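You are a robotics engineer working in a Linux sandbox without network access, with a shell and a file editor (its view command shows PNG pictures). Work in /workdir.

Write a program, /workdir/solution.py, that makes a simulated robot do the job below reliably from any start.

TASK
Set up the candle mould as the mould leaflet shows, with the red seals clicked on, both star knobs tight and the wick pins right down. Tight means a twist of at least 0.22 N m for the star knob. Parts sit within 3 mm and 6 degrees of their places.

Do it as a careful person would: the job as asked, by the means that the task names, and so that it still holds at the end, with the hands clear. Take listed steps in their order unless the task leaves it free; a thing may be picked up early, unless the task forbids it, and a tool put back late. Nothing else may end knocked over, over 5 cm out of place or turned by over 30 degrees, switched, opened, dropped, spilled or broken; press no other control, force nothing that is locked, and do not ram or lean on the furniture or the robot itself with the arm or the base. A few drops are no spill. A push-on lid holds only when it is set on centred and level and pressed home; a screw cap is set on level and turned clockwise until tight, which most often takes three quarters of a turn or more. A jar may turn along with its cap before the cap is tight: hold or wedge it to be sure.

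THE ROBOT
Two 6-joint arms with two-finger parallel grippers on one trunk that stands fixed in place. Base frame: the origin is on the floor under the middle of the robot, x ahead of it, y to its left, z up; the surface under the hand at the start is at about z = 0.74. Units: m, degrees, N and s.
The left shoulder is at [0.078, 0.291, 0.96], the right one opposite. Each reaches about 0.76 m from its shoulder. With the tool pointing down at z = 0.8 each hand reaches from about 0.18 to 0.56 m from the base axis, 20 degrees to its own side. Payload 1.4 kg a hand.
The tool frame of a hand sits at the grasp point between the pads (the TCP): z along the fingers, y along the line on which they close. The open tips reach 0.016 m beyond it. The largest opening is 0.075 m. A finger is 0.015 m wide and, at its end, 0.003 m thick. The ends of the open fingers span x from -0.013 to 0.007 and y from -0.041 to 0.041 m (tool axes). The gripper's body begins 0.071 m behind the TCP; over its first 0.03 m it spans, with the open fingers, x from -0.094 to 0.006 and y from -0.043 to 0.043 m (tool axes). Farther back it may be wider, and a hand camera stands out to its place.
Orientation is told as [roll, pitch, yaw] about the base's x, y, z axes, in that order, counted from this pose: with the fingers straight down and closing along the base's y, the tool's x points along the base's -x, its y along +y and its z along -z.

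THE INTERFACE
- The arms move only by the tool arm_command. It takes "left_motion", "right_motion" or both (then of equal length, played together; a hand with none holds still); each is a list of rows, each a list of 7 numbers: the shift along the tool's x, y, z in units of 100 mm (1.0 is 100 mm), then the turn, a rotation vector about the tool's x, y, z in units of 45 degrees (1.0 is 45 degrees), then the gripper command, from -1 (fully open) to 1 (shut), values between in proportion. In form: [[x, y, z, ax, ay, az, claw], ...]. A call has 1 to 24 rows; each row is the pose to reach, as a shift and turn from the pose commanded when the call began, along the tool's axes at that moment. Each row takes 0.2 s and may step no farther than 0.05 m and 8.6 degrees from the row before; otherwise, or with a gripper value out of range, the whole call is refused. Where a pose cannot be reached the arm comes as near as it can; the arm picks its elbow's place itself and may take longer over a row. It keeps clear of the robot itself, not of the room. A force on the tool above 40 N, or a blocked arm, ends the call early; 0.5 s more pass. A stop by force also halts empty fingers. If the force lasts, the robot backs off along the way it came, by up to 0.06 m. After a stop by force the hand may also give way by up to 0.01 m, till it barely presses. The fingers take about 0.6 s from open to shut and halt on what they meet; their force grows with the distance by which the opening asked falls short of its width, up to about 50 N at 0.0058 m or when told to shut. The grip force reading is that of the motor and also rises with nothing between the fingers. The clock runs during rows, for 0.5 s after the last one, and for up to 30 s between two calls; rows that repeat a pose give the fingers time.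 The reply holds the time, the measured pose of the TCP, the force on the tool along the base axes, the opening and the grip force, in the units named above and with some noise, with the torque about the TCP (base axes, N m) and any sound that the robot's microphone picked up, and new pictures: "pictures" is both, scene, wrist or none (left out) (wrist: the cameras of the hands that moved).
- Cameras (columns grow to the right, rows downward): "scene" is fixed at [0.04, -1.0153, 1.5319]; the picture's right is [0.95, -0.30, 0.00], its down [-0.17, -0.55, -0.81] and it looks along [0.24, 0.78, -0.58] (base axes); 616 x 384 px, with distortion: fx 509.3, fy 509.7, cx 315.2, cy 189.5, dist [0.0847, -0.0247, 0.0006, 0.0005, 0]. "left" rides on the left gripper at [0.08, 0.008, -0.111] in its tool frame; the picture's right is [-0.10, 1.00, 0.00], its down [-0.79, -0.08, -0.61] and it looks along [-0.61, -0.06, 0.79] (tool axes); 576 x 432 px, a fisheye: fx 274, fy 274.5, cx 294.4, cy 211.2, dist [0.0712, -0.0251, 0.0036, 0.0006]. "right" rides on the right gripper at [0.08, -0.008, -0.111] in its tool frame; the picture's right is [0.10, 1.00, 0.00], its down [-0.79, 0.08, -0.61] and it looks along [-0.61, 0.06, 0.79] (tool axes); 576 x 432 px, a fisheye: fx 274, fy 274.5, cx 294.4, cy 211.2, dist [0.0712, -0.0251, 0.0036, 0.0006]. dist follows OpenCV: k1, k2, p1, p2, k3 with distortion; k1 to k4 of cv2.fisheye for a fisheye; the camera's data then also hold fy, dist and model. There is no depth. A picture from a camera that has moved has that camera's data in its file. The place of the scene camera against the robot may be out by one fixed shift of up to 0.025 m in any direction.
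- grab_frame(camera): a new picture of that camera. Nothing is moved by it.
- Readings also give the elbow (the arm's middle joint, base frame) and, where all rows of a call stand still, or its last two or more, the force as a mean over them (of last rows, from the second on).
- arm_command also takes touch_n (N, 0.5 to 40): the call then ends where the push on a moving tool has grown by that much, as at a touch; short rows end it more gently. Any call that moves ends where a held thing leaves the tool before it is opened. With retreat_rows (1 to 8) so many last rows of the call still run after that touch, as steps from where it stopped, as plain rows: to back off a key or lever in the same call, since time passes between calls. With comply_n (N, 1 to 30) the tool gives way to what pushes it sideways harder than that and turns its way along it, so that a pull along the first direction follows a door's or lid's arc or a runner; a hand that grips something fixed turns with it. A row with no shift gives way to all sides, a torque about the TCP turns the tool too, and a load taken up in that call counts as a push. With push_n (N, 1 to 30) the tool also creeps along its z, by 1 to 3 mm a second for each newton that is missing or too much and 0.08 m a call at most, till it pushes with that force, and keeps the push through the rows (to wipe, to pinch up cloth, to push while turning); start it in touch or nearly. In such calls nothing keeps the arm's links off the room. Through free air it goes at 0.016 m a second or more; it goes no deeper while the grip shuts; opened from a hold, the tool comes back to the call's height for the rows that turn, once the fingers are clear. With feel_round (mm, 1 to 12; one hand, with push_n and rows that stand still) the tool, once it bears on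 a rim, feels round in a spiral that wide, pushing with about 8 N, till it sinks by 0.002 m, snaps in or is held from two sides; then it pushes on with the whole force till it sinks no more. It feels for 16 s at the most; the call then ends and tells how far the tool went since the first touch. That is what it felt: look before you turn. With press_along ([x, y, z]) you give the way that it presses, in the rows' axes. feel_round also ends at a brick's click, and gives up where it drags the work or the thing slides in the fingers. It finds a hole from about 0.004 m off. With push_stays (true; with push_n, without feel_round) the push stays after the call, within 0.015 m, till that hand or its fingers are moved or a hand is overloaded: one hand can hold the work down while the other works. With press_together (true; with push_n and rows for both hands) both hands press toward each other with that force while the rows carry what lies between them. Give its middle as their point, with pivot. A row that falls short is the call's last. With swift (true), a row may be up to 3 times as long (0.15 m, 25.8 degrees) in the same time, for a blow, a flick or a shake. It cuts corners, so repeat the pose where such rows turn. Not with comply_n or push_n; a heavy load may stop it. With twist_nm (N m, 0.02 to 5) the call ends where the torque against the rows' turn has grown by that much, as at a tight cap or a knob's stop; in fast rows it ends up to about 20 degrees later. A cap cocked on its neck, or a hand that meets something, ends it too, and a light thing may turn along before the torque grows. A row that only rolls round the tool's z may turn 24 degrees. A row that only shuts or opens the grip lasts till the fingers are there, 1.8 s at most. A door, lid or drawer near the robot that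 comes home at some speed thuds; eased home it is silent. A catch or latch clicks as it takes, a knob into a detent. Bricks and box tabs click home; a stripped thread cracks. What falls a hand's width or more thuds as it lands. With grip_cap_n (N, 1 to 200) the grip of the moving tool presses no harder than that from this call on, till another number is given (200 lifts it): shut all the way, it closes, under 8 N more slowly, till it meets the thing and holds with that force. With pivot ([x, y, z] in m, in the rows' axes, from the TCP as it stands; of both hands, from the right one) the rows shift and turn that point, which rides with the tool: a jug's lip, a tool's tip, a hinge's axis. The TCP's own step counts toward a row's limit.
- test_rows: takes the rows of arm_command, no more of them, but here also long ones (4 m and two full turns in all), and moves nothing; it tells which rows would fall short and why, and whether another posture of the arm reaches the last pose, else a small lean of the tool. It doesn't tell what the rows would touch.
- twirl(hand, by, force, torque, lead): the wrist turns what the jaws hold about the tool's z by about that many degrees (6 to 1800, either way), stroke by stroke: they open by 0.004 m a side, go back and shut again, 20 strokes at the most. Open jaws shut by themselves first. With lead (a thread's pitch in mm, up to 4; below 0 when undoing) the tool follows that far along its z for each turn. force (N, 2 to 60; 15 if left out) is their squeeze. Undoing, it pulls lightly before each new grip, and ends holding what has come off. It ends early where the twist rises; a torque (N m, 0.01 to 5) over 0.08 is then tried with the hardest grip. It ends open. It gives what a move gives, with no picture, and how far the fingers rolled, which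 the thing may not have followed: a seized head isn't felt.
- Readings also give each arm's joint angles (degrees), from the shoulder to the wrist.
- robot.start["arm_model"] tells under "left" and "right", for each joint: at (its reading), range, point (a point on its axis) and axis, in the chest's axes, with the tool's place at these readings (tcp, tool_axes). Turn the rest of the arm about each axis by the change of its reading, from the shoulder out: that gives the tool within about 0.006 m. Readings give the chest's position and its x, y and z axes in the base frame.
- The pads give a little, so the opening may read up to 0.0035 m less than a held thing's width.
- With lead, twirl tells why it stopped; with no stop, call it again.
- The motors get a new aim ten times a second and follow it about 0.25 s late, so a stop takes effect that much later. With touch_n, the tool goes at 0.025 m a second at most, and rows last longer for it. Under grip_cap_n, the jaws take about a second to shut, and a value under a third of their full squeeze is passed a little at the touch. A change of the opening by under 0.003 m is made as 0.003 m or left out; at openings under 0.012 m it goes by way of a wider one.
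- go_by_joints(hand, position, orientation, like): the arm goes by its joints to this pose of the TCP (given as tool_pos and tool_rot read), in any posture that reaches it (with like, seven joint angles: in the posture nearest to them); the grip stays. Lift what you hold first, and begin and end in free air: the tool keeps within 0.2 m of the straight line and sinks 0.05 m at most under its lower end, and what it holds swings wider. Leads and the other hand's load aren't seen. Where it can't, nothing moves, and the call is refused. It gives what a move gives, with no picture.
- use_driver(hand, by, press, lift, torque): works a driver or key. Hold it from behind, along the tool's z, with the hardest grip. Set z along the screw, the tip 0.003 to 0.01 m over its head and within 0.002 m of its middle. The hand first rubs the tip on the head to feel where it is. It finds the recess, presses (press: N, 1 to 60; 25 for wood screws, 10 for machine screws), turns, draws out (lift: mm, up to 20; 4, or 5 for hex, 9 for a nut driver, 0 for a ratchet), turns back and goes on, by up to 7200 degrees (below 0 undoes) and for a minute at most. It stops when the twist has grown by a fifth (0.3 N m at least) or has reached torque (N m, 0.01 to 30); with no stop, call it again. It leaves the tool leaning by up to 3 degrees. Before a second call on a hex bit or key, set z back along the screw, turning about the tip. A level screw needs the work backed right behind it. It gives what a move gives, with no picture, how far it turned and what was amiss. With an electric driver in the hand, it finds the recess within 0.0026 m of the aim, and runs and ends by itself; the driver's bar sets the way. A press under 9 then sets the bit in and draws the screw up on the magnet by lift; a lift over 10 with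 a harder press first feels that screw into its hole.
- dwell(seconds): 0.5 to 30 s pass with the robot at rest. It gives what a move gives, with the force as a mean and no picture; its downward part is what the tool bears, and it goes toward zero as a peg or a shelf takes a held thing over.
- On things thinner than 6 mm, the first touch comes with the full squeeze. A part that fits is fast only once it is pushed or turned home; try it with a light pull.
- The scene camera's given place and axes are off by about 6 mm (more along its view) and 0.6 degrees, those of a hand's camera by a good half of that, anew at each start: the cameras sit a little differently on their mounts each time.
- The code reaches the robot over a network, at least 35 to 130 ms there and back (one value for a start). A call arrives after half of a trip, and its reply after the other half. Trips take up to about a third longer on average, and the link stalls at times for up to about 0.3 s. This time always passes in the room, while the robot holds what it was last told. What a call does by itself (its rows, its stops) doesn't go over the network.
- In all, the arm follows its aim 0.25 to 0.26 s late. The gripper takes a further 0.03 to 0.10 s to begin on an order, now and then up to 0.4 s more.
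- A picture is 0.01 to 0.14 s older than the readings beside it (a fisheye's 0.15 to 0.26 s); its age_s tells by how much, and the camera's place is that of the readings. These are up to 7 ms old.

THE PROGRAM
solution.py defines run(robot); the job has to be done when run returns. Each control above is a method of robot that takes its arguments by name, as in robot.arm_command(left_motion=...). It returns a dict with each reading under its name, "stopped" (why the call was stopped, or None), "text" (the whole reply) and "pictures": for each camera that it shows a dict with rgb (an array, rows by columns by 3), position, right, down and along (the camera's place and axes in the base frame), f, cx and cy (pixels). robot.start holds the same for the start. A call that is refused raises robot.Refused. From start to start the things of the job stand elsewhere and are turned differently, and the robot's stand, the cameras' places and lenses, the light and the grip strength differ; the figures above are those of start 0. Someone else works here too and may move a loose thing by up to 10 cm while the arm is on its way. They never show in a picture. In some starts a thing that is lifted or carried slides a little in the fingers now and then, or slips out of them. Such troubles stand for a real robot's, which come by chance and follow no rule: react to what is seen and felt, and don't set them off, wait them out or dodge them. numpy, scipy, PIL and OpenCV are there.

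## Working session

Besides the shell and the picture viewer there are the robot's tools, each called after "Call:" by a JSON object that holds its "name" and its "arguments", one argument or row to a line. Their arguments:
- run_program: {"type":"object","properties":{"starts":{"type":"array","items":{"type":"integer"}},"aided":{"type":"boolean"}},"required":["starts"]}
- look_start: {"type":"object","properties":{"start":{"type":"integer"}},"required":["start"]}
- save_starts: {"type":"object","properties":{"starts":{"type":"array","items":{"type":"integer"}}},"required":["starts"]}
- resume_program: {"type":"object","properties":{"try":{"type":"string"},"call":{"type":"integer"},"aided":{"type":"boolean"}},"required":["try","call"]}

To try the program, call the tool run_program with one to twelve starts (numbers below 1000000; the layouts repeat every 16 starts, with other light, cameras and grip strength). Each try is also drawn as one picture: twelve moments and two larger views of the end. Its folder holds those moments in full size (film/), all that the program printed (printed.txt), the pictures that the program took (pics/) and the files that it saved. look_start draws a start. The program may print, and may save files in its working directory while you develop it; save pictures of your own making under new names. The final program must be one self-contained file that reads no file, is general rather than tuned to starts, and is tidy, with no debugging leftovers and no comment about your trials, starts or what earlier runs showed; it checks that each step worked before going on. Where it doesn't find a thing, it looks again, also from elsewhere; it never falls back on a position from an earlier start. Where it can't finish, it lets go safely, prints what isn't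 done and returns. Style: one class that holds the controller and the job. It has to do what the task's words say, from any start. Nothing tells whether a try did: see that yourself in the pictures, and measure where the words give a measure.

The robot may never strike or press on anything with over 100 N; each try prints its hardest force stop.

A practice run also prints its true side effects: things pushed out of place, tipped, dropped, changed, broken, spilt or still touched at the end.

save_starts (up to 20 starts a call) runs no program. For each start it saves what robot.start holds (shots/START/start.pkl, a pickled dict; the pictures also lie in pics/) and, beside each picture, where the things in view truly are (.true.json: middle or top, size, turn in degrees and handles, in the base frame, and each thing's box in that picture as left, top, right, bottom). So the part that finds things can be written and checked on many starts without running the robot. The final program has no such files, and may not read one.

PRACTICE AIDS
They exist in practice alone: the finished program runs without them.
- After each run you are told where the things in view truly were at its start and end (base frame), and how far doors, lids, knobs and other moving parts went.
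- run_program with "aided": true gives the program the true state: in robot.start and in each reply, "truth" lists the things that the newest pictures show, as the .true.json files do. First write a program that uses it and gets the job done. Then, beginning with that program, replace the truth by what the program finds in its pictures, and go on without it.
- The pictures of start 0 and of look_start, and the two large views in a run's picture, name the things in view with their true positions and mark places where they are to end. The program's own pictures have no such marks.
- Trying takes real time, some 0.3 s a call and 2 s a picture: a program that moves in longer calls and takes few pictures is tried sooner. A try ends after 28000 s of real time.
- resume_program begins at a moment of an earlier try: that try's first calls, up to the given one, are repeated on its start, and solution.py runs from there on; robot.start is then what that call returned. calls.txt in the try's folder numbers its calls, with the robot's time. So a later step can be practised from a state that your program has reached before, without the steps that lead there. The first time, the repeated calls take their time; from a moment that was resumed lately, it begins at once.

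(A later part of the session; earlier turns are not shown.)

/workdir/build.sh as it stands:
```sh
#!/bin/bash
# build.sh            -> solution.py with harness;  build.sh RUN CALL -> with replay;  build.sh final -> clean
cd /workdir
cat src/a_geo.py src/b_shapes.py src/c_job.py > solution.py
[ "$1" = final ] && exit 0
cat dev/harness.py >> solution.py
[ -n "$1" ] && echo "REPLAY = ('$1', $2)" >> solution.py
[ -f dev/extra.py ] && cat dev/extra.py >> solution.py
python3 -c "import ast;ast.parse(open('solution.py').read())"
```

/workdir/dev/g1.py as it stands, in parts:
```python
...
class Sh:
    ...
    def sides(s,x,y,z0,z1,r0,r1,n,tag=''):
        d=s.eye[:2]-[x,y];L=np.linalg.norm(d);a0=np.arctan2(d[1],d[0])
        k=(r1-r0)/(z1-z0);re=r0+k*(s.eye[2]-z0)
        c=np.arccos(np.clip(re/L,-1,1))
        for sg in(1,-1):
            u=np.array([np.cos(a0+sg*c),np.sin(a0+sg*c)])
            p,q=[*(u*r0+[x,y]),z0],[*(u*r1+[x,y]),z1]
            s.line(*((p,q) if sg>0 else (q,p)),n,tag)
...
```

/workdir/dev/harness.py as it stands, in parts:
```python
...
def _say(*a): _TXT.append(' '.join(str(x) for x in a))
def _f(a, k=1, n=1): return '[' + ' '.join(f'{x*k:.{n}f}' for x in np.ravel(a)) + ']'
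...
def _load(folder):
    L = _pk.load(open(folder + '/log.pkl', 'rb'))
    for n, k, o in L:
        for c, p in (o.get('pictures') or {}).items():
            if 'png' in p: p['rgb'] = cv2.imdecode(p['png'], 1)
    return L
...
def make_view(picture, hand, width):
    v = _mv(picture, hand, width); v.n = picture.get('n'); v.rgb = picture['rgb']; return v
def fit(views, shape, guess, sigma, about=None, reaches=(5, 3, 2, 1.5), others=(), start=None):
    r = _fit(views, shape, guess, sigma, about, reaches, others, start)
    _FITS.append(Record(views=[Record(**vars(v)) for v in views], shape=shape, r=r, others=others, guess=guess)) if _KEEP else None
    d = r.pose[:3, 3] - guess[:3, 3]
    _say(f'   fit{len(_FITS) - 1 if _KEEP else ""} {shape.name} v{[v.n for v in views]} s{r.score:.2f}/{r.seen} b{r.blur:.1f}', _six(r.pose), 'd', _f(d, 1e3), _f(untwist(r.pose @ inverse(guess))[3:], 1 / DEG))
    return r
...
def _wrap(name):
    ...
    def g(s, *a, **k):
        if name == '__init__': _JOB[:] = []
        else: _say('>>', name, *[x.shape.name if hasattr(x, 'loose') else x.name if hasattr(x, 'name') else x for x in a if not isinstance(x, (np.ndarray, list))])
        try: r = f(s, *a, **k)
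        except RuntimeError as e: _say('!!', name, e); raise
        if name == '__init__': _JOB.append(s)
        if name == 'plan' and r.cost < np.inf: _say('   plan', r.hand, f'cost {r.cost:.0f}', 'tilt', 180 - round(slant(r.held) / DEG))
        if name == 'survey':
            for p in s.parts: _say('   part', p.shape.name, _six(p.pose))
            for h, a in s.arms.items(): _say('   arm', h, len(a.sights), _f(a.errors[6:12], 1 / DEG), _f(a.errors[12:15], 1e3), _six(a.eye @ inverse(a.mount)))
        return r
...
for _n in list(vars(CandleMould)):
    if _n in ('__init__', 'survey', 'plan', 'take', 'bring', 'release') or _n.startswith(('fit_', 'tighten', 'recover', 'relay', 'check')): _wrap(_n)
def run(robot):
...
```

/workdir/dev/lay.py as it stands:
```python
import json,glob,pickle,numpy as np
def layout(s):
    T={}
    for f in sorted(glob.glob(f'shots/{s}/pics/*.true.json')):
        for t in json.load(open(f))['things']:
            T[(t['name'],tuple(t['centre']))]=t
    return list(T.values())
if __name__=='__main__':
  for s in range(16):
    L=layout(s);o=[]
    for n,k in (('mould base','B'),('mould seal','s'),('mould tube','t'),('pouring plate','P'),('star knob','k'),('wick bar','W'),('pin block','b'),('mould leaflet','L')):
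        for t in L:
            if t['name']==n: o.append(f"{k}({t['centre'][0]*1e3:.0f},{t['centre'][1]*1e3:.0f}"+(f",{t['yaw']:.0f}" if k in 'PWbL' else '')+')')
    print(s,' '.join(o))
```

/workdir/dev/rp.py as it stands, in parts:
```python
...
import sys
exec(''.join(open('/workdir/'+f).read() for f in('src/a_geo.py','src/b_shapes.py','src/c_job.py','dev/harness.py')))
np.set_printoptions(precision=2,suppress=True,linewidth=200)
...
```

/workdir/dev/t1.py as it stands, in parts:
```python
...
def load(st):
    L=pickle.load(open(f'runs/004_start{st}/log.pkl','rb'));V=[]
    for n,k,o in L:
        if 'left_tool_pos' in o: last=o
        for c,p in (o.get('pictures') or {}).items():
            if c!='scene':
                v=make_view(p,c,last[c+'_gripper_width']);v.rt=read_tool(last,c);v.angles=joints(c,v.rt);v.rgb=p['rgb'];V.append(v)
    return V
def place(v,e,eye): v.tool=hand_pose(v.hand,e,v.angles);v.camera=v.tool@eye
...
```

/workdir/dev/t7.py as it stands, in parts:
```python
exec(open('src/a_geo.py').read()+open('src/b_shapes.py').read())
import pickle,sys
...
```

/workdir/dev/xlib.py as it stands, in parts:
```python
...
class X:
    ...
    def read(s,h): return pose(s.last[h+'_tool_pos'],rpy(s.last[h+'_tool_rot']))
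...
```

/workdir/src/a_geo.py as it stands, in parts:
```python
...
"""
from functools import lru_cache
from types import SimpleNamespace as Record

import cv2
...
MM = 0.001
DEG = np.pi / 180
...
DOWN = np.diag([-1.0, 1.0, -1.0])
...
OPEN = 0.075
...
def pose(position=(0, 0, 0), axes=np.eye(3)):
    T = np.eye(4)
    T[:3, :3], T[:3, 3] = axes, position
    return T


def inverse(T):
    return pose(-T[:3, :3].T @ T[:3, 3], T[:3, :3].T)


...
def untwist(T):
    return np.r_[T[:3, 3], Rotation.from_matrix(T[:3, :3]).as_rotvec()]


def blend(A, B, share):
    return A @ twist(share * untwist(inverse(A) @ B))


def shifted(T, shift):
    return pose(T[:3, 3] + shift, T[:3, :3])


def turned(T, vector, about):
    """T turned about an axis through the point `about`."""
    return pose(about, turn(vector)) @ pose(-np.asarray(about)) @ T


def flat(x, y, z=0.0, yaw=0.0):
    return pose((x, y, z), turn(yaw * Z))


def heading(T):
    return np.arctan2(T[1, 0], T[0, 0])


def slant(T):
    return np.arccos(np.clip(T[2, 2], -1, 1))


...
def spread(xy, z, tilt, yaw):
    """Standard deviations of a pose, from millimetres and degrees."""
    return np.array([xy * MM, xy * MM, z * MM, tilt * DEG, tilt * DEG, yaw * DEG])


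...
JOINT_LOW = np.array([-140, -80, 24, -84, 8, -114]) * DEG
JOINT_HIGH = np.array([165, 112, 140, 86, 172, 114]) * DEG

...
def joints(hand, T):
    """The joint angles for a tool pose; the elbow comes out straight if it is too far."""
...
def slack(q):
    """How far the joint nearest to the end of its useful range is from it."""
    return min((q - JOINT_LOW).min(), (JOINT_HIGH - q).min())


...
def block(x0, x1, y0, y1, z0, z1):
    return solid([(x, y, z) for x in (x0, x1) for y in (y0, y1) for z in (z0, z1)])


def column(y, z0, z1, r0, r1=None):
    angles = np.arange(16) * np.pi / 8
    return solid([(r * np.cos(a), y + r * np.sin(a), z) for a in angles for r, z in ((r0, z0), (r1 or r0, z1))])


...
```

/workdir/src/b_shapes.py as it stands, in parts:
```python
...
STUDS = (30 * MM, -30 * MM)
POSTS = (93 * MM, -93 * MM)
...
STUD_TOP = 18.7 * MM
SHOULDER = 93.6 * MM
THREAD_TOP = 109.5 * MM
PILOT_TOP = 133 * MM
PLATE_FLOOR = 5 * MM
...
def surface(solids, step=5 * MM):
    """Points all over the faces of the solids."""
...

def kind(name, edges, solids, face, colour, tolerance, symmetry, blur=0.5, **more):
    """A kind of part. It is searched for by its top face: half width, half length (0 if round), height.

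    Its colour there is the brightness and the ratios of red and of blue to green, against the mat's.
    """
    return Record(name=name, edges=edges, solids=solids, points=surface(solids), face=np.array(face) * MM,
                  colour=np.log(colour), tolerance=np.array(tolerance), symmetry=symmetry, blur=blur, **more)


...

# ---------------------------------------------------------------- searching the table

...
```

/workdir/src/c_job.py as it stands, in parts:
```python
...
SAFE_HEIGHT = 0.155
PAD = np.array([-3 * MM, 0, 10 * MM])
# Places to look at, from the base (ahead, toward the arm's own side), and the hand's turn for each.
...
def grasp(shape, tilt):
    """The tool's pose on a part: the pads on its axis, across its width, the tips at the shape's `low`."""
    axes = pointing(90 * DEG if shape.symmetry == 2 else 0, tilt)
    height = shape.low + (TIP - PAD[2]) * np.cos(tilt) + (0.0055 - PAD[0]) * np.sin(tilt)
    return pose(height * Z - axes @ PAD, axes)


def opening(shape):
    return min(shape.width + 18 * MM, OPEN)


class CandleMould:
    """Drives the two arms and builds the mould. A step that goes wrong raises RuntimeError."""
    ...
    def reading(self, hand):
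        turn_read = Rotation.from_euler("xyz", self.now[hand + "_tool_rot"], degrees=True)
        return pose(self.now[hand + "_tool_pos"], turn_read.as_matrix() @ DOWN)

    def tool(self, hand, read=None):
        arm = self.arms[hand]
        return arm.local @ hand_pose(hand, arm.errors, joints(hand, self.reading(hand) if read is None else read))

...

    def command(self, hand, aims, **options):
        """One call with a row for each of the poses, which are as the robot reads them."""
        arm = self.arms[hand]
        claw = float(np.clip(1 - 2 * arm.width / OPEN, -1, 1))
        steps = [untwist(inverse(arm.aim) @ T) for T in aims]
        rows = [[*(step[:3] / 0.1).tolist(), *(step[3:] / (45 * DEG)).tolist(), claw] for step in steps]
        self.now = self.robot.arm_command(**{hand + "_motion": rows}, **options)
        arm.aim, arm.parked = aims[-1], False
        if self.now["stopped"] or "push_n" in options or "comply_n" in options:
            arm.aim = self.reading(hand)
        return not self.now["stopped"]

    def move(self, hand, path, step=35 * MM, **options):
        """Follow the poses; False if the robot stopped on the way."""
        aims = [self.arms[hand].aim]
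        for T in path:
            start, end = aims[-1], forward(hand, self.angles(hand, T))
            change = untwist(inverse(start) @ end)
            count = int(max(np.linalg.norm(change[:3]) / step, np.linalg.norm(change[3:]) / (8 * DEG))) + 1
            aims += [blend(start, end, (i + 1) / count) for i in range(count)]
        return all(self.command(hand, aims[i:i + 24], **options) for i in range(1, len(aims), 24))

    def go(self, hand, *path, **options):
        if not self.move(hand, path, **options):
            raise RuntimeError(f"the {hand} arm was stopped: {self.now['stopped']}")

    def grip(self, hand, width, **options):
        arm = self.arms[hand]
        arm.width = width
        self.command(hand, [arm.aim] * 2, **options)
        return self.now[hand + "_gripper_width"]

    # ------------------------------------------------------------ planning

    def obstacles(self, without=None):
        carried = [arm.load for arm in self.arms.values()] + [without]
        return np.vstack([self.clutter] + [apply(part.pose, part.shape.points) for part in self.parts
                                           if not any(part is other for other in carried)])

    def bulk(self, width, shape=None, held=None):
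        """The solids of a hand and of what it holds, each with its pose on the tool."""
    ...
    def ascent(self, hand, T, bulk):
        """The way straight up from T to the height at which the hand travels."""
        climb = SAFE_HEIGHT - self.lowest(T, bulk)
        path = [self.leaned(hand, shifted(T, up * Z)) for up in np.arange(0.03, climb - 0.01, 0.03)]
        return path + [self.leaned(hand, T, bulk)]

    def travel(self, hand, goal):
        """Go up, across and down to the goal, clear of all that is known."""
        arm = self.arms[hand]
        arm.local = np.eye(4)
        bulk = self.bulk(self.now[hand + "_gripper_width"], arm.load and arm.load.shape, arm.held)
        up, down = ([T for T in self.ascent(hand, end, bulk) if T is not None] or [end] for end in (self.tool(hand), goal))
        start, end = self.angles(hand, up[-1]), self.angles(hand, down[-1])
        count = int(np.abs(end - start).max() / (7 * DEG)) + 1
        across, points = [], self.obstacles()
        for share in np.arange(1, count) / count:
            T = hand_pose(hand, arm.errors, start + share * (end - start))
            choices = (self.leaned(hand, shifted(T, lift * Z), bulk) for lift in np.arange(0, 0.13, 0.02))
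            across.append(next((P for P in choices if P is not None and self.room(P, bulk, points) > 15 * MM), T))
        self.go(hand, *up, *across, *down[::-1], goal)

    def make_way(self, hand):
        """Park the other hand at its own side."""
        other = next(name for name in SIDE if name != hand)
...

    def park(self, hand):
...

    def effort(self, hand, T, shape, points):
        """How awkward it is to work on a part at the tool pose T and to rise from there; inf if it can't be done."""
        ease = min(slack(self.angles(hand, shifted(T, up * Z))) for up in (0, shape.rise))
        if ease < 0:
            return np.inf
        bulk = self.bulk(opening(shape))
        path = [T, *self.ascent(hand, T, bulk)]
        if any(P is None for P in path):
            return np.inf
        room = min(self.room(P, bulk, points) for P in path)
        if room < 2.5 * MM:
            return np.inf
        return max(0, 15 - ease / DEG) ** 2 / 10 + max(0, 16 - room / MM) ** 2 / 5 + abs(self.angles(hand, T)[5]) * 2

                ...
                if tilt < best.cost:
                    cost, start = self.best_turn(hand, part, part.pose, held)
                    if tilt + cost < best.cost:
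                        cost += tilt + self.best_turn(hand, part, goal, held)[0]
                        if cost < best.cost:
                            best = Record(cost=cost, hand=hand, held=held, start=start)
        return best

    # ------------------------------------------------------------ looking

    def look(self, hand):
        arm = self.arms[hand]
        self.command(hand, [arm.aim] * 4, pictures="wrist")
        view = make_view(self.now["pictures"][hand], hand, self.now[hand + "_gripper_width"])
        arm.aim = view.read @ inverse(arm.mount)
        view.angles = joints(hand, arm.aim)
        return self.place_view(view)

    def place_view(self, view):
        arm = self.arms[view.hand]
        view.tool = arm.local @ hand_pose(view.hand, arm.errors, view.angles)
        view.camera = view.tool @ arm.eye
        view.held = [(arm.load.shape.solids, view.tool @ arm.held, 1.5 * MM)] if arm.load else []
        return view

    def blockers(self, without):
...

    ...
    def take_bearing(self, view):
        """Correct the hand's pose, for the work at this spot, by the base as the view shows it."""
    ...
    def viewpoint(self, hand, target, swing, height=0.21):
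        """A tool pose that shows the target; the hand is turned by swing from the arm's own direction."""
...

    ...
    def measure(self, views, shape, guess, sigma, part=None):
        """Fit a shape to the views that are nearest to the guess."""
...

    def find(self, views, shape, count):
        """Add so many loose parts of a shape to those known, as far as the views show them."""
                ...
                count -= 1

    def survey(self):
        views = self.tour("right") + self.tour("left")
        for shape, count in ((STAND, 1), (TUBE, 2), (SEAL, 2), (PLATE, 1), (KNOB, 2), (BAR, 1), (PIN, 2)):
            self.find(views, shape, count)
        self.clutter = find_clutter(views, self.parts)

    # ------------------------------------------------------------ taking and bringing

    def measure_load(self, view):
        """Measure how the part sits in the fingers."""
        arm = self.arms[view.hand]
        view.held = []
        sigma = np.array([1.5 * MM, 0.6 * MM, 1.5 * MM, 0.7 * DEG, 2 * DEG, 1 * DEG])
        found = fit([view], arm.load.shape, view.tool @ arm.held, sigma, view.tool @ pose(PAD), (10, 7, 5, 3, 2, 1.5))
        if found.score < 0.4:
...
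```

```bash
cd /workdir && python3 - <<'E'
exec(open('src/a_geo.py').read())
np.set_printoptions(precision=1,suppress=True)
P=lambda p,r:pose(p,Rotation.from_euler('xyz',r,degrees=True).as_matrix()@DOWN)
for h,p,r in (('right',[0.43,-0.17,0.93],[0,0,20]),('right',[0.43,-0.17,0.97],[0,0,20]),('right',[0.4362,-0.1673,0.9696],[0.5,-1.6,20]),('left',[0.40,0.03,0.93],[0,0,-60]),('left',[0.406,0.0236,0.9295],[-1.6,-1.6,-60]),('left',[0.40,0.03,0.89],[0,0,-60]),('left',[0.4105,0.0203,0.933],[-2.4,-2.7,-60]),('left',[0.40,0.03,0.909],[0,0,-60]),('left',[0.44,-0.03,0.93],[0,0,-90])):
    print(h,p,joints(h,P(p,r))/DEG)
E
grep -n -i "fall\|short\|near as" runs/008_start0/out.txt | head; python3 - <<'E'
import pickle
s=pickle.load(open('/workdir/shots/0/start.pkl','rb'))
for j in s['arm_model']['left']['joints'] if 'joints' in s['arm_model']['left'] else []: print(j)
print(s['arm_model']['left'].keys())
E
```

```text
right [0.43, -0.17, 0.93] [19.4 38.4 64.6 77.  90.  -0.6]
right [0.43, -0.17, 0.97] [19.4 39.6 53.4 87.  90.  -0.6]
right [0.4362, -0.1673, 0.9696] [19.3 39.7 53.2 85.6 89.5 -0.7]
left [0.4, 0.03, 0.93] [ 40.4  51.8  41.1  87.   90.  -19.6]
left [0.406, 0.0236, 0.9295] [ 39.8  54.2  36.5  88.3  87.9 -20.2]
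left [0.4, 0.03, 0.89] [ 40.4  50.3  53.1  76.6  90.  -19.6]
left [0.4105, 0.0203, 0.933] [ 39.4  56.4  31.6  90.4  86.8 -20.6]
left [0.4, 0.03, 0.909] [ 40.4  50.6  48.2  81.2  90.  -19.6]
left [0.44, -0.03, 0.93] [ 44.5  67.7  13.8  98.5  90.  -45.5]
dict_keys(['at', 'range', 'point', 'axis', 'slides', 'tcp', 'tool_axes'])
```

```bash
cd /workdir && python3 - <<'E'
import pickle
s=pickle.load(open('/workdir/shots/0/start.pkl','rb'))
m=s['arm_model']['left'];print(m['at'],m['range'])
E
python3 - <<'E'
import sys;sys.path.insert(0,'/workdir/dev')
from rp import *
import rp
L=rp._load('/workdir/runs/006_start0')
rd=lambda o,h:pose(o[h+'_tool_pos'],Rotation.from_euler('xyz',o[h+'_tool_rot'],degrees=True).as_matrix()@DOWN)
for i in (8,11,21,37,45,52,53,58,62): 
    o=L[i][2];h='right' if i<30 else 'left';print(i,o[h+'_joint angles'],joints(h,rd(o,h))/DEG,[l for l in o['text'].split('\n') if 'allow' in l or 'short' in l])
E
```

```text
[27.17, 9.36, 0.0, 88.1, 82.38, 89.59, 26.94] [[-148.0, 173.0], [-88.0, 118.0], [0.0, 0.0], [2.0, 175.0], [-88.0, 88.0], [2.0, 178.0], [-118.0, 118.0]]
8 [19.3, 48.6, 0.0, 40.5, 83.8, 89.4, -32.2] [ 19.26  48.6   40.52  83.8   89.42 -32.22] ["right joints allow a turn about the tool's z of: [150.0, -80.0]"]
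11 [-5.9, 48.9, 0.0, 39.9, 83.6, 89.3, -2.6] [-5.86 48.91 39.97 83.54 89.36 -2.53] ["right joints allow a turn about the tool's z of: [120.0, -120.0]"]
21 [-49.9, -15.0, 0.0, 106.9, 73.5, 90.5, 0.6] [-49.93 -14.97 106.9   73.58  90.54   0.55] ["right joints allow a turn about the tool's z of: [130.0, -130.0]"]
37 [33.2, 5.6, 0.0, 105.2, 66.6, 88.4, 8.3] [ 33.24   5.59 105.23  66.63  88.45   8.34] ["left joints allow a turn about the tool's z of: [130.0, -110.0]"]
45 [22.9, 56.6, 0.0, 63.4, 56.9, 88.3, 22.8] [22.96 56.64 63.37 56.97 88.23 22.76] ["left joints allow a turn about the tool's z of: [140.0, -90.0]"]
52 [37.9, 57.0, 0.0, 33.8, 82.9, 89.6, -42.3] [ 37.91  56.88  33.95  82.86  89.65 -42.3 ] ["left joints allow a turn about the tool's z of: [70.0, -10.0]"]
53 [48.2, 62.2, 0.0, 52.6, 62.6, 90.5, -86.9] [ 48.17  62.2   52.64  62.58  90.54 -86.95] ["left joints allow a turn about the tool's z of: [30.0, -40.0]"]
58 [48.6, 64.2, 0.0, 50.5, 63.5, 90.6, -86.7] [ 48.59  64.25  50.39  63.49  90.61 -86.63] ["left joints allow a turn about the tool's z of: [30.0, -40.0]"]
62 [48.7, 66.1, 0.0, 48.9, 63.6, 91.0, -86.3] [ 48.69  66.18  48.83  63.65  90.99 -86.33] ["left joints allow a turn about the tool's z of: [30.0, -30.0]"]
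```

```bash
cd /workdir && grep -n "^l \[0, 0, 40\]\|^r \[0, 0, 40\]" runs/008_start0/out.txt; grep -v "^[lr] " runs/008_start0/out.txt | head -20
```

```text
44:r [0, 0, 40]     47.5 err [ 6.   2.6 -0.5] [ 0.5 -1.5 -0. ] F [-4.8, -1.5, -0.6] 
109:l [0, 0, 40]     130.5 err [ 10.3  -9.7 -37. ] [-2.4 -2.7 -0.1] F [-1.7, 2.2, -0.8] 
, -0.4, -0.8]
right_ft_torque: [0.03, 0.0, -0.05]
right_gripper_width: 0.0749
right_finger_force: 0.1
right_joint angles: [19.5, 38.1, 0.0, 64.8, 76.7, 90.1, -0.4]
right_elbow: [0.2319, -0.2389, 1.1682]
chest position: [0.0, -0.0, 0.96]
chest axes: [[1.0, 0.0, 0.0], [0.0, 1.0, 0.0], [0.0, 0.0, 1.0]]
]
right_ft_torque: [-0.05, 0.04, -0.02]
right_gripper_width: 0.0749
right_finger_force: 0.0
right_joint angles: [-23.3, -3.9, 0.0, 103.8, 79.9, 90.3, -23.0]
right_elbow: [0.0619, -0.3011, 1.2229]
chest position: [0.0, -0.0, 0.96]
chest axes: [[1.0, -0.0001, 0.0], [0.0001, 1.0, 0.0], [0.0, 0.0, 1.0]]
```

```bash
cd /workdir && python3 - <<'E'
import re
s=open('src/b_shapes.py').read()
a=s.index('def kind(');b=s.index('# ---------------------------------------------------------------- searching')
new='''def kind(name, edges, solids, face, colour, tolerance, symmetry, blur=0.5):
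    """A kind of part. It is searched for by its top face: half width, half length (0 if round), height.

    Its colour there is the brightness and the ratios of red and of blue to green, against the mat's.
    """
    return Record(name=name, edges=edges, solids=solids, points=surface(solids), face=np.array(face) * MM,
                  colour=np.log(colour), tolerance=np.array(tolerance), symmetry=symmetry, blur=blur)


def handling(shape, width, low, squeeze, rise, ys, z, gap):
    """How a part is gripped (its width, the height of the fingertips on it, the force), how far it is
    lifted straight, where it belongs on the mould, and how far above that it is lined up."""
    vars(shape).update(width=width * MM, low=low * MM, squeeze=squeeze, rise=rise * MM, gap=gap * MM,
                       places=[flat(0, y, z * MM) for y in ys])


BASE = kind("mould base", base_edges,
            [block(-39.5 * MM, 39.5 * MM, -109.5 * MM, 109.5 * MM, 3 * MM, 12.5 * MM)]
            + [column(y, 0, STUD_TOP, 5.7 * MM) for y in STUDS]
            + [column(y, 0, z, r * MM) for y in POSTS for z, r in ((SHOULDER, 6.3), (THREAD_TOP, 2.9), (PILOT_TOP, 2.2))],
            (40, 110, 12), (0.8, 1.06, 1.43), (0.5, 0.08, 0.1), 2)
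SEAL = kind("seal", seal_edges, [column(0, 0, 9 * MM, 21 * MM)], (20, 0, 19), (0.44, 3.05, 1.03), (0.6, 0.25, 0.15), 24)
TUBE = kind("tube", tube_edges, [column(0, 0, 80 * MM, 25 * MM)], (20, 0, 80), (0.28, 1.07, 1.07), (0.35, 0.15, 0.2), 24)
PLATE = kind("pouring plate", plate_edges,
             [block(-29 * MM, 29 * MM, -106 * MM, 106 * MM, 0, PLATE_FLOOR)]
             + [block(x * MM, (x + 2.6) * MM, -58.5 * MM, 58.5 * MM, 0, 15 * MM) for x in (-29, 26.4)]
             + [block(-29 * MM, 29 * MM, y * MM, (y + 2.6) * MM, 0, 15 * MM) for y in (-58.5, 55.9)],
             (29, 106, 6), (0.8, 1.85, 0.76), (0.8, 0.2, 0.14), 2)
KNOB = kind("star knob", knob_edges, [column(0, 8 * MM, 20 * MM, 15.5 * MM), column(0, 0, 8 * MM, 7 * MM)],
            (15, 0, 18), (0.45, 1.19, 1.24), (0.55, 0.1, 0.12), 6)
BAR = kind("wick bar", bar_edges, [block(-9 * MM, 9 * MM, -106 * MM, 106 * MM, 0, 12 * MM)],
           (9, 106, 12), (1.25, 1.39, 0.92), (0.35, 0.1, 0.1), 2)
PIN = kind("wick pin", pin_edges, [column(0, 0, 113 * MM, 1.45 * MM), column(0, 113 * MM, 130 * MM, 6.8 * MM)],
           (7, 0, 128), (0.95, 1.5, 0.47), (0.6, 0.16, 0.3), 24)
STAND = kind("pin block", stand_edges, [block(-22.5 * MM, 22.5 * MM, -45 * MM, 45 * MM, 0, 45 * MM)],
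             (22.5, 45, 45), (0.75, 1.72, 0.86), (0.6, 0.12, 0.12), 2)

handling(SEAL, width=42, low=5, squeeze=20, rise=20, ys=STUDS, z=13, gap=12)
handling(TUBE, width=50, low=60, squeeze=40, rise=20, ys=STUDS, z=13, gap=26)
handling(PLATE, width=58, low=3, squeeze=60, rise=30, ys=[0], z=93.5, gap=45)
handling(KNOB, width=30, low=6, squeeze=40, rise=20, ys=POSTS, z=98.5, gap=40)
handling(BAR, width=18, low=2.5, squeeze=60, rise=25, ys=[0], z=118.5, gap=20)
handling(PIN, width=14, low=115, squeeze=40, rise=45, ys=STUDS, z=17.5, gap=118)


'''
open('src/b_shapes.py','w').write(s[:a]+new+s[b:])
s=open('src/a_geo.py').read()
s=s.replace("JOINT_HIGH = np.array([165, 112, 140, 86, 172, 114]) * DEG","JOINT_HIGH = np.array([165, 112, 140, 84, 172, 114]) * DEG")
open('src/a_geo.py','w').write(s)
E
cat dev/t5.py dev/t4.py
```

```text
exec(open('dev/t1.py').read().split("if __name__")[0])
C=pickle.load(open('dev/t1.pkl','rb'));tiles=[]
for st in (0,4,7,9):
    VV=load(st)
    for h,V in(('right',VV[2:11]),('left',VV[25:34])):
        e,eye=C[st,h];a=find_fingertips(V,eye);d=a@inverse(eye);tip=np.array([0,0,.0155]);print(st,h,(apply(d,tip)-tip)*1e3,untwist(d)[3:]/DEG)
    V=VV[2:11]+VV[25:34]
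    for v in V: place(v,*C[st,v.hand])
    g=table_grid((-.36,.40,-.56,.56),0);free=0
    for col,tol in(((1,1,1),(.9,.09,.12)),):
        free=np.max([l*(w>.003) for l,w in table_maps(V,g,np.log(col),np.array(tol))],0)
    im=cv2.cvtColor(np.uint8(free*255),cv2.COLOR_GRAY2BGR);bx={0:.435,4:.435,7:.485,9:.435}[st]
    for x in(.15,.2): im[int((x-bx+.36)/CELL)]=(0,0,255)
    tiles.append(im)
cv2.imwrite('v/a.png',np.vstack([np.hstack(tiles[:2]),np.hstack(tiles[2:])]))
exec(open('dev/t1.py').read().split("if __name__")[0])
C=pickle.load(open('dev/t1.pkl','rb'));tiles=[]
for st in (0,4,7,9):
    VV=load(st)
    for h,V in(('right',VV[2:10]),('left',VV[25:33])):
        e,eye=C[st,h];v=V[0];lum=np.array([x.colour[...,1] for x in V]);im=np.percentile(lum,70,axis=0)
        row=[]
        for s in(-1,1):
            u=project(v,apply(inverse(eye),[[.006,s*.039,TIP]]))[0];c=np.round(u).astype(int)
            t=cv2.resize(np.clip(im[c[1]-12:c[1]+28,c[0]-20:c[0]+20]*200,0,255).astype(np.uint8),None,fx=5,fy=5,interpolation=cv2.INTER_CUBIC);t=cv2.cvtColor(t,cv2.COLOR_GRAY2BGR)
            cv2.circle(t,tuple(np.round((u-c+[20.5,12.5])*5-.5).astype(int)),2,(0,0,255),-1)
            u=project(v,apply(inverse(twist(e[12:])@eye),[[.006,s*.039,TIP]]))[0];cv2.circle(t,tuple(np.round((u-c+[20.5,12.5])*5-.5).astype(int)),2,(0,255,0),-1);row.append(t)
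        tiles.append(np.hstack(row));print(st,h,eye[:3,3]*1e3,eye[:3,2],e[12:]*[1e3,1e3,1e3,57,57,57])
cv2.imwrite('v/a.png',np.vstack([np.hstack(tiles[i::2]) for i in range(2)]))
```

```bash
cd /workdir && cp src/c_job.py dev/c_job_v1.py && python3 - <<'E'
s=open('src/c_job.py').read()
def rep(a,b,new):
    global s
    i=s.index(a);j=s.index(b,i) if b else len(s)
    s=s[:i]+new+s[j:]
rep('    def command(','    def move(','''    def command(self, hand, aims, **options):
        """One call with a row for each of the poses, which are as the robot reads them."""
        arm = self.arms[hand]
        claw = float(np.clip(1 - 2 * arm.width / OPEN, -1, 1))
        steps = [untwist(inverse(arm.aim) @ T) for T in aims]
        rows = [[*(step[:3] / 0.1).tolist(), *(step[3:] / (45 * DEG)).tolist(), claw] for step in steps]
        self.now = self.robot.arm_command(**{hand + "_motion": rows}, **options)
        arm.aim, arm.parked = aims[-1], False
        if self.now["stopped"] or "push_n" in options or self.lag(hand) > 12 * MM:
            arm.aim = self.reading(hand)
        return not self.now["stopped"]

    def lag(self, hand):
        return np.linalg.norm((self.reading(hand) - self.arms[hand].aim)[:3, 3])

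''')
rep('    def grip(','    # ------------------------------------------------------------ planning','''    def catch_up(self, hand):
        """In free air, take most of the joints' lag as lasting, so that the next move makes up for it."""
        arm = self.arms[hand]
        arm.aim = blend(arm.aim, self.reading(hand), 0.6 if self.lag(hand) < 4 * MM else 1)

    def grip(self, hand, width, **options):
        arm = self.arms[hand]
        arm.width = width
        self.command(hand, [arm.aim] * 2, **options)
        return self.now[hand + "_gripper_width"]

    def press(self, hand, force, rows, **options):
        """Press straight down with the force."""
        along = (self.tool(hand)[:3, :3].T @ -Z).tolist()
        self.command(hand, [self.arms[hand].aim] * rows, push_n=force, press_along=along, **options)

''')
rep('    def effort(','    # ------------------------------------------------------------ looking','''    def strain(self, hand, poses):
        """How awkward the tool poses are for the arm; inf if one is out of reach."""
        angles = [self.angles(hand, T) for T in poses]
        ease = min(slack(q) for q in angles)
        return max(0, 15 - ease / DEG) ** 2 / 10 + 2 * abs(angles[0][5]) if ease > 0 else np.inf

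    def crowding(self, hand, T, shape, points):
        """How tight it is for the open hand at T and on its way up; inf if it would touch something."""
        bulk = self.bulk(opening(shape))
        path = [T, *self.ascent(hand, T, bulk)]
        room = 0 if any(P is None for P in path) else min(self.room(P, bulk, points) for P in path)
        return max(0, 16 - room / MM) ** 2 / 5 if room > 2.5 * MM else np.inf

    def best_turn(self, hand, part, place, held, seating):
        """Of the part's like turns at the place, the one that suits the hand best, and its cost."""
        shape, points = part.shape, self.obstacles(without=part)
        points = points[np.abs(points - place[:3, 3])[:, :2].max(1) < 0.25]
        screwing = seating and shape is KNOB
        count, options = 24 if screwing else shape.symmetry, []
        for i in range(count):
            P = place @ flat(0, 0, 0, 2 * np.pi * i / count)
            poses = [P @ flat(0, 0, 0, -a * DEG) @ inverse(held) for a in ((0, 35, 70) if screwing else (0,))]
            up = (shape.gap if seating else shape.rise) * Z
            options.append((self.strain(hand, poses + [shifted(poses[0], up), shifted(poses[-1], up / 3)]), P, poses))
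        best = Record(cost=np.inf, pose=None)
        for cost, P, poses in sorted(options, key=lambda option: option[0]):
            if cost < best.cost:
                cost += max(self.crowding(hand, T, shape, points) for T in poses)
                best = Record(cost=cost, pose=P) if cost < best.cost else best
        return best

    def ways(self, part, place, seating=False):
        """For each hand and tilt of the grasp, the best turn of the part at the place."""
        return {(hand, tilt): self.best_turn(hand, part, place, inverse(grasp(part.shape, tilt * DEG)), seating)
                for hand in SIDE for tilt in TILTS}

    def link(self, part, start, goal, end):
        """The best hand and grasp that serve both where the part is and at the goal."""
        cost, hand, tilt = min((start[key].cost + end[key].cost + key[1], *key) for key in start)
        return Record(cost=cost, hand=hand, held=inverse(grasp(part.shape, tilt * DEG)), part=part,
                      start=start[hand, tilt].pose, goal=goal)

    def plan(self, shape, goals):
        """Which loose part goes next to which goal, and how, so that the rest suit each other too."""
        parts = [part for part in self.parts if part.shape is shape and part.loose]
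        starts = [self.ways(part, part.pose) for part in parts]
        ends = [self.ways(parts[0], goal, seating=True) for goal in goals]
        choices = [[self.link(part, start, goals[i], ends[i]) for part, start, i in zip(parts, starts, order)]
                   for order in permutations(range(len(goals)))]
        best = min(choices, key=lambda plans: sum(min(plan.cost, 1000) for plan in plans))
        return min(best, key=lambda plan: plan.cost)

''')
rep('    def look(','    def place_view(','''    def look(self, hand):
        arm = self.arms[hand]
        self.command(hand, [arm.aim] * 3, pictures="wrist")
        view = make_view(self.now["pictures"][hand], hand, self.now[hand + "_gripper_width"])
        view.angles = joints(hand, view.read @ inverse(arm.mount))
        return self.place_view(view)

''')
rep('    # ------------------------------------------------------------ taking and bringing',None,'''    def follow(self, view, part):
        """Measure a loose part anew; False if the view doesn't show it where it was."""
        found = self.measure([view], part.shape, upright(part.pose), spread(3, 1, 0.3, 4), part)
        if found.score > 0.45:
            part.pose = found.pose
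        return found.score > 0.45

    def seek(self, hand, part):
        """Look for a part that has left its place, from several sides."""
        self.parts = [other for other in self.parts if other is not part]
        count, views = len(self.parts), []
        for swing in (0, -55, 55):
            T = self.viewpoint(hand, part.pose[:3, 3] * (1, 1, 0), swing * DEG)
            if T is not None:
                self.travel(hand, T)
                views.append(self.look(hand))
                if len(views) > 1:
                    self.find(views, part.shape, 1)
            if len(self.parts) > count:
                return
        raise RuntimeError(f"the {part.shape.name} is not to be found")

    # ------------------------------------------------------------ taking and bringing

    def measure_load(self, view):
        """Measure how the part sits in the fingers."""
        arm = self.arms[view.hand]
        view.held = []
        sigma = np.array([1.5 * MM, 0.6 * MM, 1.5 * MM, 0.7 * DEG, 2 * DEG, 1 * DEG])
        found = fit([view], arm.load.shape, view.tool @ arm.held, sigma, view.tool @ pose(PAD), (10, 7, 5, 3, 2, 1.5))
        if found.score < 0.4:
            raise RuntimeError(f"the {arm.load.shape.name} does not show in the fingers")
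        arm.held = inverse(view.tool) @ found.pose
        self.place_view(view)

    def take(self, plan):
        """Pick the part up as planned."""
        hand, arm, part, shape = plan.hand, self.arms[plan.hand], plan.part, plan.part.shape
        part.pose = plan.start
        self.make_way(hand)
        self.grip(hand, opening(shape))
        above = (shape.face[2] - shape.low + 12 * MM) * Z
        self.travel(hand, self.ascent(hand, part.pose @ inverse(plan.held), self.bulk(arm.width))[-1])
        for height in (above, above):
            if not self.follow(self.look(hand), part):
                self.seek(hand, part)
                raise RuntimeError(f"the {shape.name} has been moved")
            T = upright(part.pose) @ inverse(plan.held)
            self.catch_up(hand)
            self.go(hand, *self.descent(hand, shifted(T, height)), step=20 * MM)
        self.go(hand, shifted(T, 4 * MM * Z), step=5 * MM, touch_n=12)
        self.catch_up(hand)
        self.go(hand, T, step=2 * MM)
        width = self.grip(hand, 0, grip_cap_n=shape.squeeze)
        if abs(width + 1.5 * MM - shape.width) > 5 * MM:
            raise RuntimeError(f"the fingers missed the {shape.name}")
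        arm.load, arm.held = part, inverse(self.tool(hand)) @ upright(part.pose)
        self.go(hand, shifted(T, shape.rise * Z), step=6 * MM)
        self.measure_load(self.look(hand))

    def descent(self, hand, T):
        """The way straight down to T from the hand's height."""
        arm = self.arms[hand]
        path = self.ascent(hand, T, self.bulk(arm.width))[::-1]
        return [P for P in path if P is not None and P[2, 3] < self.tool(hand)[2, 3] - 10 * MM] + [T]

    def bring(self, hand, goal):
        """Hold the part over its goal, lined up; gives the goal as the part is turned."""
        arm = self.arms[hand]
        goal = self.best_turn(hand, arm.load, goal, arm.held, True).pose
        if goal is None:
            raise RuntimeError(f"the {arm.load.shape.name} sits too far askew in the fingers")
        above = shifted(goal, arm.load.shape.gap * Z)
        self.travel(hand, above @ inverse(arm.held))
        self.line_up(hand, above)
        return goal

    def line_up(self, hand, place):
        """Look and correct till the held part is at the place."""
        arm = self.arms[hand]
        for _ in range(5):
            view = self.look(hand)
            self.measure_load(view)
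            self.take_bearing(view)
            miss = untwist(inverse(place) @ view.tool @ arm.held)
            if np.linalg.norm(miss[:2]) < 0.7 * MM and abs(miss[2]) < 2.5 * MM and np.abs(miss[3:]).max() < 0.5 * DEG:
                break
            self.catch_up(hand)
            self.go(hand, place @ inverse(arm.held))

    def load_pose(self, hand):
        return self.tool(hand) @ self.arms[hand].held

    def lower(self, hand, place, force, step=3 * MM):
        """Lower the held part to the place, or till it meets the force; gives how far above the place it is."""
        self.move(hand, [place @ inverse(self.arms[hand].held)], step=step, touch_n=force)
        return (self.load_pose(hand) - place)[2, 3]

    def release(self, hand):
        """Let go without pressing, and rise till the fingers are clear of the part."""
        arm = self.arms[hand]
        self.press(hand, 1, 8)
        part = arm.load
        part.pose, arm.load = self.load_pose(hand), None
        self.grip(hand, opening(part.shape))
        self.go(hand, shifted(self.tool(hand), (part.shape.face[2] - part.shape.low + 12 * MM) * Z), step=10 * MM)
        arm.aim = self.reading(hand)
        return part

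    def check(self, hand, part, goal):
        """See that the part sits at its goal."""
        view = self.look(hand)
        self.take_bearing(view)
        found = fit([view], part.shape, goal, spread(1.5, 2, 2, 2), reaches=(8, 5, 3, 2, 1.5), others=self.blockers(part))
        part.pose, part.loose = found.pose, False

    # ------------------------------------------------------------ the steps

    def fit_seal(self, hand, goal):
        self.lower(hand, shifted(goal, -3 * MM * Z), 5)
        self.press(hand, 27, 12)

    def fit_tube(self, hand, goal):
        self.lower(hand, shifted(goal, -3 * MM * Z), 6)
        self.press(hand, 10, 6)

    def fit_plate(self, hand, goal):
        self.lower(hand, shifted(goal, -3 * MM * Z), 6)
        self.press(hand, 6, 6)

    def fit_knob(self, hand, goal):
        self.lower(hand, shifted(goal, -3 * MM * Z), 5)
        self.look(hand)
        raise SystemError

    def install(self, shape, seat):
        """Put the parts of one kind in their places."""
        goals = list(shape.places)
        for _ in range(len(goals) + RETRIES):
            try:
                plan = self.plan(shape, goals)
                if plan.cost == np.inf:
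                    raise SystemError(f"no hand can bring the {shape.name} to its place")
                self.take(plan)
                goal = self.bring(plan.hand, plan.goal)
                seat(plan.hand, goal)
                self.check(plan.hand, self.release(plan.hand), goal)
                goals = [other for other in goals if other is not plan.goal]
            except RuntimeError as trouble:
                if "moved" not in str(trouble):
                    raise
            if not goals:
                return

    def run(self):
        self.survey()
        for shape, seat in ((SEAL, self.fit_seal), (TUBE, self.fit_tube), (PLATE, self.fit_plate), (KNOB, self.fit_knob)):
            self.install(shape, seat)
        for hand in SIDE:
            self.park(hand)


def run(robot):
    CandleMould(robot).run()
''')
s=s.replace('''PAD = np.array''','''RETRIES = 5
TILTS = range(0, 41, 5)
PAD = np.array''')
s=s.replace('''def opening(shape):''','''def upright(T):
    return flat(*T[:2, 3], 6 * MM if T[2, 3] > 3 * MM else 0, heading(T))


def opening(shape):''')
s=s.replace('''        arm.local = np.eye(4)
        bulk = self.bulk(self.now''','''        arm.local = np.eye(4)
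        self.catch_up(hand)
        bulk = self.bulk(self.now''')
open('src/c_job.py','w').write(s)
g=open('src/a_geo.py').read()
g=g.replace("from functools import lru_cache\n","from functools import lru_cache\nfrom itertools import permutations\n")
open('src/a_geo.py','w').write(g)
h=open('dev/harness.py').read()
h=h.replace("if name == 'plan' and r.cost < np.inf: _say('   plan', r.hand, f'cost {r.cost:.0f}', 'tilt', 180 - round(slant(r.held) / DEG))","if name == 'plan': _say('   plan', r.hand, f'cost {r.cost:.0f}', 'tilt', 180 - round(slant(r.held) / DEG), 'from', _f(r.part.pose[:2, 3], 1e3, 0), 'to', _f(r.goal[:2, 3], 1e3, 0))")
h=h.replace("('__init__', 'survey', 'plan', 'take', 'bring', 'release')","('__init__', 'survey', 'plan', 'take', 'bring', 'release', 'seek', 'install', 'line_up')")
h=h.replace("if not isinstance(x, (np.ndarray, list))]","if isinstance(x, str) or hasattr(x, 'loose') or hasattr(x, 'edges')]")
open('dev/harness.py','w').write(h)
E
cat > dev/feas.py <<'E'
# planner feasibility on true layouts
import sys,time;sys.path.insert(0,'/workdir/dev')
from rp import *
from lay import layout
NAMES={'mould seal':SEAL,'mould tube':TUBE,'pouring plate':PLATE,'star knob':KNOB,'wick bar':BAR,'wick pin':PIN,'pin block':STAND}
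def job(s):
    L=layout(s);b=[t for t in L if t['name']=='mould base'];b=b[0]['centre'] if b else (.435,-.075)
    j=object.__new__(CandleMould);j.parts=[Record(shape=BASE,pose=np.eye(4),loose=False)];j.clutter=np.zeros((0,3));j.arms={}
    for h in SIDE:
        e=np.zeros(18);e[:2]=.435-b[0],-.15-b[1];j.arms[h]=Record(errors=e,local=np.eye(4),load=None,held=None)
    for t in L:
        if t['name'] in NAMES:
            sh=NAMES[t['name']];j.parts.append(Record(shape=sh,loose=True,pose=flat(t['centre'][0]-b[0],t['centre'][1]-b[1],.006*(sh is PIN),(t['yaw']+90)*DEG)))
    return j,b
if __name__=='__main__':
  for s in eval(sys.argv[1]):
    j,b=job(s);o=[];t0=time.time()
    for sh in (SEAL,TUBE,PLATE,KNOB,BAR,PIN):
        goals=list(sh.places)
        while goals and any(p.shape is sh and p.loose for p in j.parts):
            p=j.plan(sh,goals);o.append(f"{sh.name.split()[-1]}:{p.hand[0]}{180-round(slant(p.held)/DEG)}/{p.cost:.0f}")
            p.part.pose,p.part.loose=p.goal,False;goals=[g for g in goals if g is not p.goal]
    print(s,b[:2],' '.join(o),f'{time.time()-t0:.0f}s',flush=True)
E
(python3 dev/feas.py "range(0,8)" > v/f1.txt 2>&1 & python3 dev/feas.py "range(8,16)" > v/f2.txt 2>&1; wait); cat v/f1.txt v/f2.txt
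```

```text
0 [0.435, -0.075] seal:l0/4 seal:r5/13 tube:r0/9 tube:r20/22 plate:r0/6 knob:r0/21 knob:r25/60 bar:r5/21 pin:r15/20 pin:r20/21 11s
1 [0.435, -0.075] seal:r0/11 seal:l5/23 tube:l10/11 tube:l25/28 plate:r0/28 knob:r0/22 knob:r25/53 bar:l0/inf pin:r15/20 pin:r20/21 10s
2 [0.385, -0.075] seal:l0/0 seal:r5/15 tube:l0/6 tube:r20/22 plate:r0/3 knob:r5/23 knob:r0/24 bar:l30/32 pin:r15/15 pin:r15/18 9s
3 [0.385, -0.125] seal:r0/3 seal:l0/17 tube:l10/13 tube:r15/17 plate:r0/4 knob:r0/24 knob:r40/62 bar:l0/inf pin:r10/15 pin:r15/15 10s
4 [0.435, -0.225] seal:r0/4 seal:r5/18 tube:r0/2 tube:r0/10 plate:r0/4 knob:r0/16 knob:r0/21 bar:r0/5 pin:r20/20 pin:r25/25 7s
5 [0.435, -0.175] seal:r5/13 seal:r5/16 tube:r0/5 tube:l30/31 plate:r0/3 knob:r0/21 knob:r0/47 bar:r0/14 pin:r15/18 pin:r20/20 10s
6 [0.435, -0.075] seal:l0/4 seal:r0/22 tube:l15/15 tube:l25/28 plate:r5/8 knob:l20/35 knob:r0/52 bar:r0/5 pin:r20/20 pin:r25/25 9s
7 [0.485, -0.075] seal:l15/27 seal:r25/69 tube:r0/3 tube:r30/46 plate:r10/18 knob:r5/28 knob:r40/74 bar:r10/19 pin:r25/26 pin:r30/30 9s
8 [0.385, -0.125] seal:l0/3 seal:r0/20 tube:r0/3 tube:l10/15 plate:r20/23 knob:r0/23 knob:r0/35 bar:l25/28 pin:r10/14 pin:r15/15 11s
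9 [0.435, -0.075] seal:l0/13 seal:r20/37 tube:l10/11 tube:r0/15 plate:r0/36 knob:r0/23 knob:r10/48 bar:r0/5 pin:r15/19 pin:r20/21 10s
10 [0.485, -0.225] seal:r0/4 seal:r0/18 tube:r25/27 tube:r30/34 plate:r0/4 knob:r5/23 knob:r0/32 bar:r0/5 pin:r25/25 pin:r25/25 7s
11 [0.385, -0.225] seal:r0/1 seal:r15/26 tube:r0/2 tube:r15/17 plate:r0/3 knob:r0/21 knob:r0/41 bar:l40/52 pin:r15/15 pin:r15/15 8s
12 (0.435, -0.075) seal:l0/4 seal:r0/30 tube:l10/11 tube:r30/33 plate:r0/5 knob:r0/22 knob:r10/42 bar:r0/7 pin:r15/19 pin:r20/21 11s
13 [0.435, -0.175] seal:r0/2 seal:r40/42 tube:r0/2 tube:r0/5 plate:r0/3 knob:r0/24 knob:r0/28 bar:r0/6 pin:r15/16 pin:r15/17 9s
14 [0.435, -0.175] seal:r0/4 seal:r40/43 tube:r0/1 tube:l30/31 plate:r0/4 knob:r0/17 knob:r0/37 bar:r0/23 pin:r15/16 pin:r15/17 9s
15 [0.385, -0.125] seal:l0/3 seal:r5/14 tube:r0/6 tube:l10/15 plate:r0/9 knob:r0/15 knob:r0/23 bar:r0/3 pin:r10/14 pin:r15/15 9s
```

```bash
cd /workdir && ./build.sh && echo built
```

```text
built
```

Call:
{"name": "run_program", "arguments": {
  "starts": [0],
  "aided": true
}}

```text
start 0: the program ran to its end; ended at 199 s after 85 calls; force stops 0; side effects: cm seal is still touched; picture: runs/009_start0/film.png
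truly, at the start (base frame, m): mould tube middle [0.54, -0.013, 0.78], turned -60.0 degrees; wick pin middle [0.506, -0.248, 0.811], turned -63.0 degrees; mould tube middle [0.541, -0.106, 0.78], turned -84.0 degrees; wick pin middle [0.525, -0.29, 0.811], turned -63.0 degrees; pouring plate middle [0.27, 0.066, 0.747], turned -79.0 degrees; wick bar middle [0.319, -0.181, 0.746], turned -111.0 degrees; mould seal middle [0.475, 0.108, 0.75], turned 161.0 degrees; star knob middle [0.431, -0.255, 0.75], turned -90.0 degrees; mould seal middle [0.377, 0.076, 0.75], turned 3.0 degrees; star knob middle [0.407, -0.376, 0.75], turned -54.0 degrees; mould base middle [0.435, -0.075, 0.806], turned -90.0 degrees; pin block middle [0.515, -0.269, 0.762], turned -63.0 degrees; mould leaflet middle [0.711, -0.075, 0.873], turned -84.0 degrees; brass link middle [0.513, 0.463, 0.76], turned -90.0 degrees
truly, at the end (base frame, m): mould tube middle [0.54, -0.013, 0.78], turned -60.0 degrees; wick pin middle [0.506, -0.248, 0.811], turned -63.0 degrees; mould tube middle [0.541, -0.106, 0.78], turned -84.0 degrees; wick pin middle [0.525, -0.29, 0.811], turned -63.0 degrees; pouring plate middle [0.27, 0.066, 0.747], turned -79.0 degrees; wick bar middle [0.319, -0.181, 0.746], turned -111.0 degrees; mould seal middle [0.435, -0.045, 0.764], turned 25.0 degrees; star knob middle [0.431, -0.255, 0.75], turned -90.0 degrees; mould seal middle [0.434, -0.108, 0.778], turned 18.0 degrees; star knob middle [0.407, -0.376, 0.75], turned -54.0 degrees; mould base middle [0.435, -0.075, 0.806], turned -90.0 degrees; pin block middle [0.515, -0.269, 0.762], turned -63.0 degrees; mould leaflet middle [0.711, -0.075, 0.873], turned -84.0 degrees; brass link middle [0.513, 0.463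, 0.76], turned -90.0 degrees; scrap tray middle [0.42, -0.51, 0.752], turned -90.0 degrees
    ~^^^^^^^^^^^^
  File "solution.py", line 1017, in line_up
    self.measure_load(view)
    ~~~~~~~~~~~~~~~~~^^^^^^
  File "solution.py", line 966, in measure_load
    raise RuntimeError(f"the {arm.load.shape.name} does not show in the fingers")
RuntimeError: the seal does not show in the fingers
```

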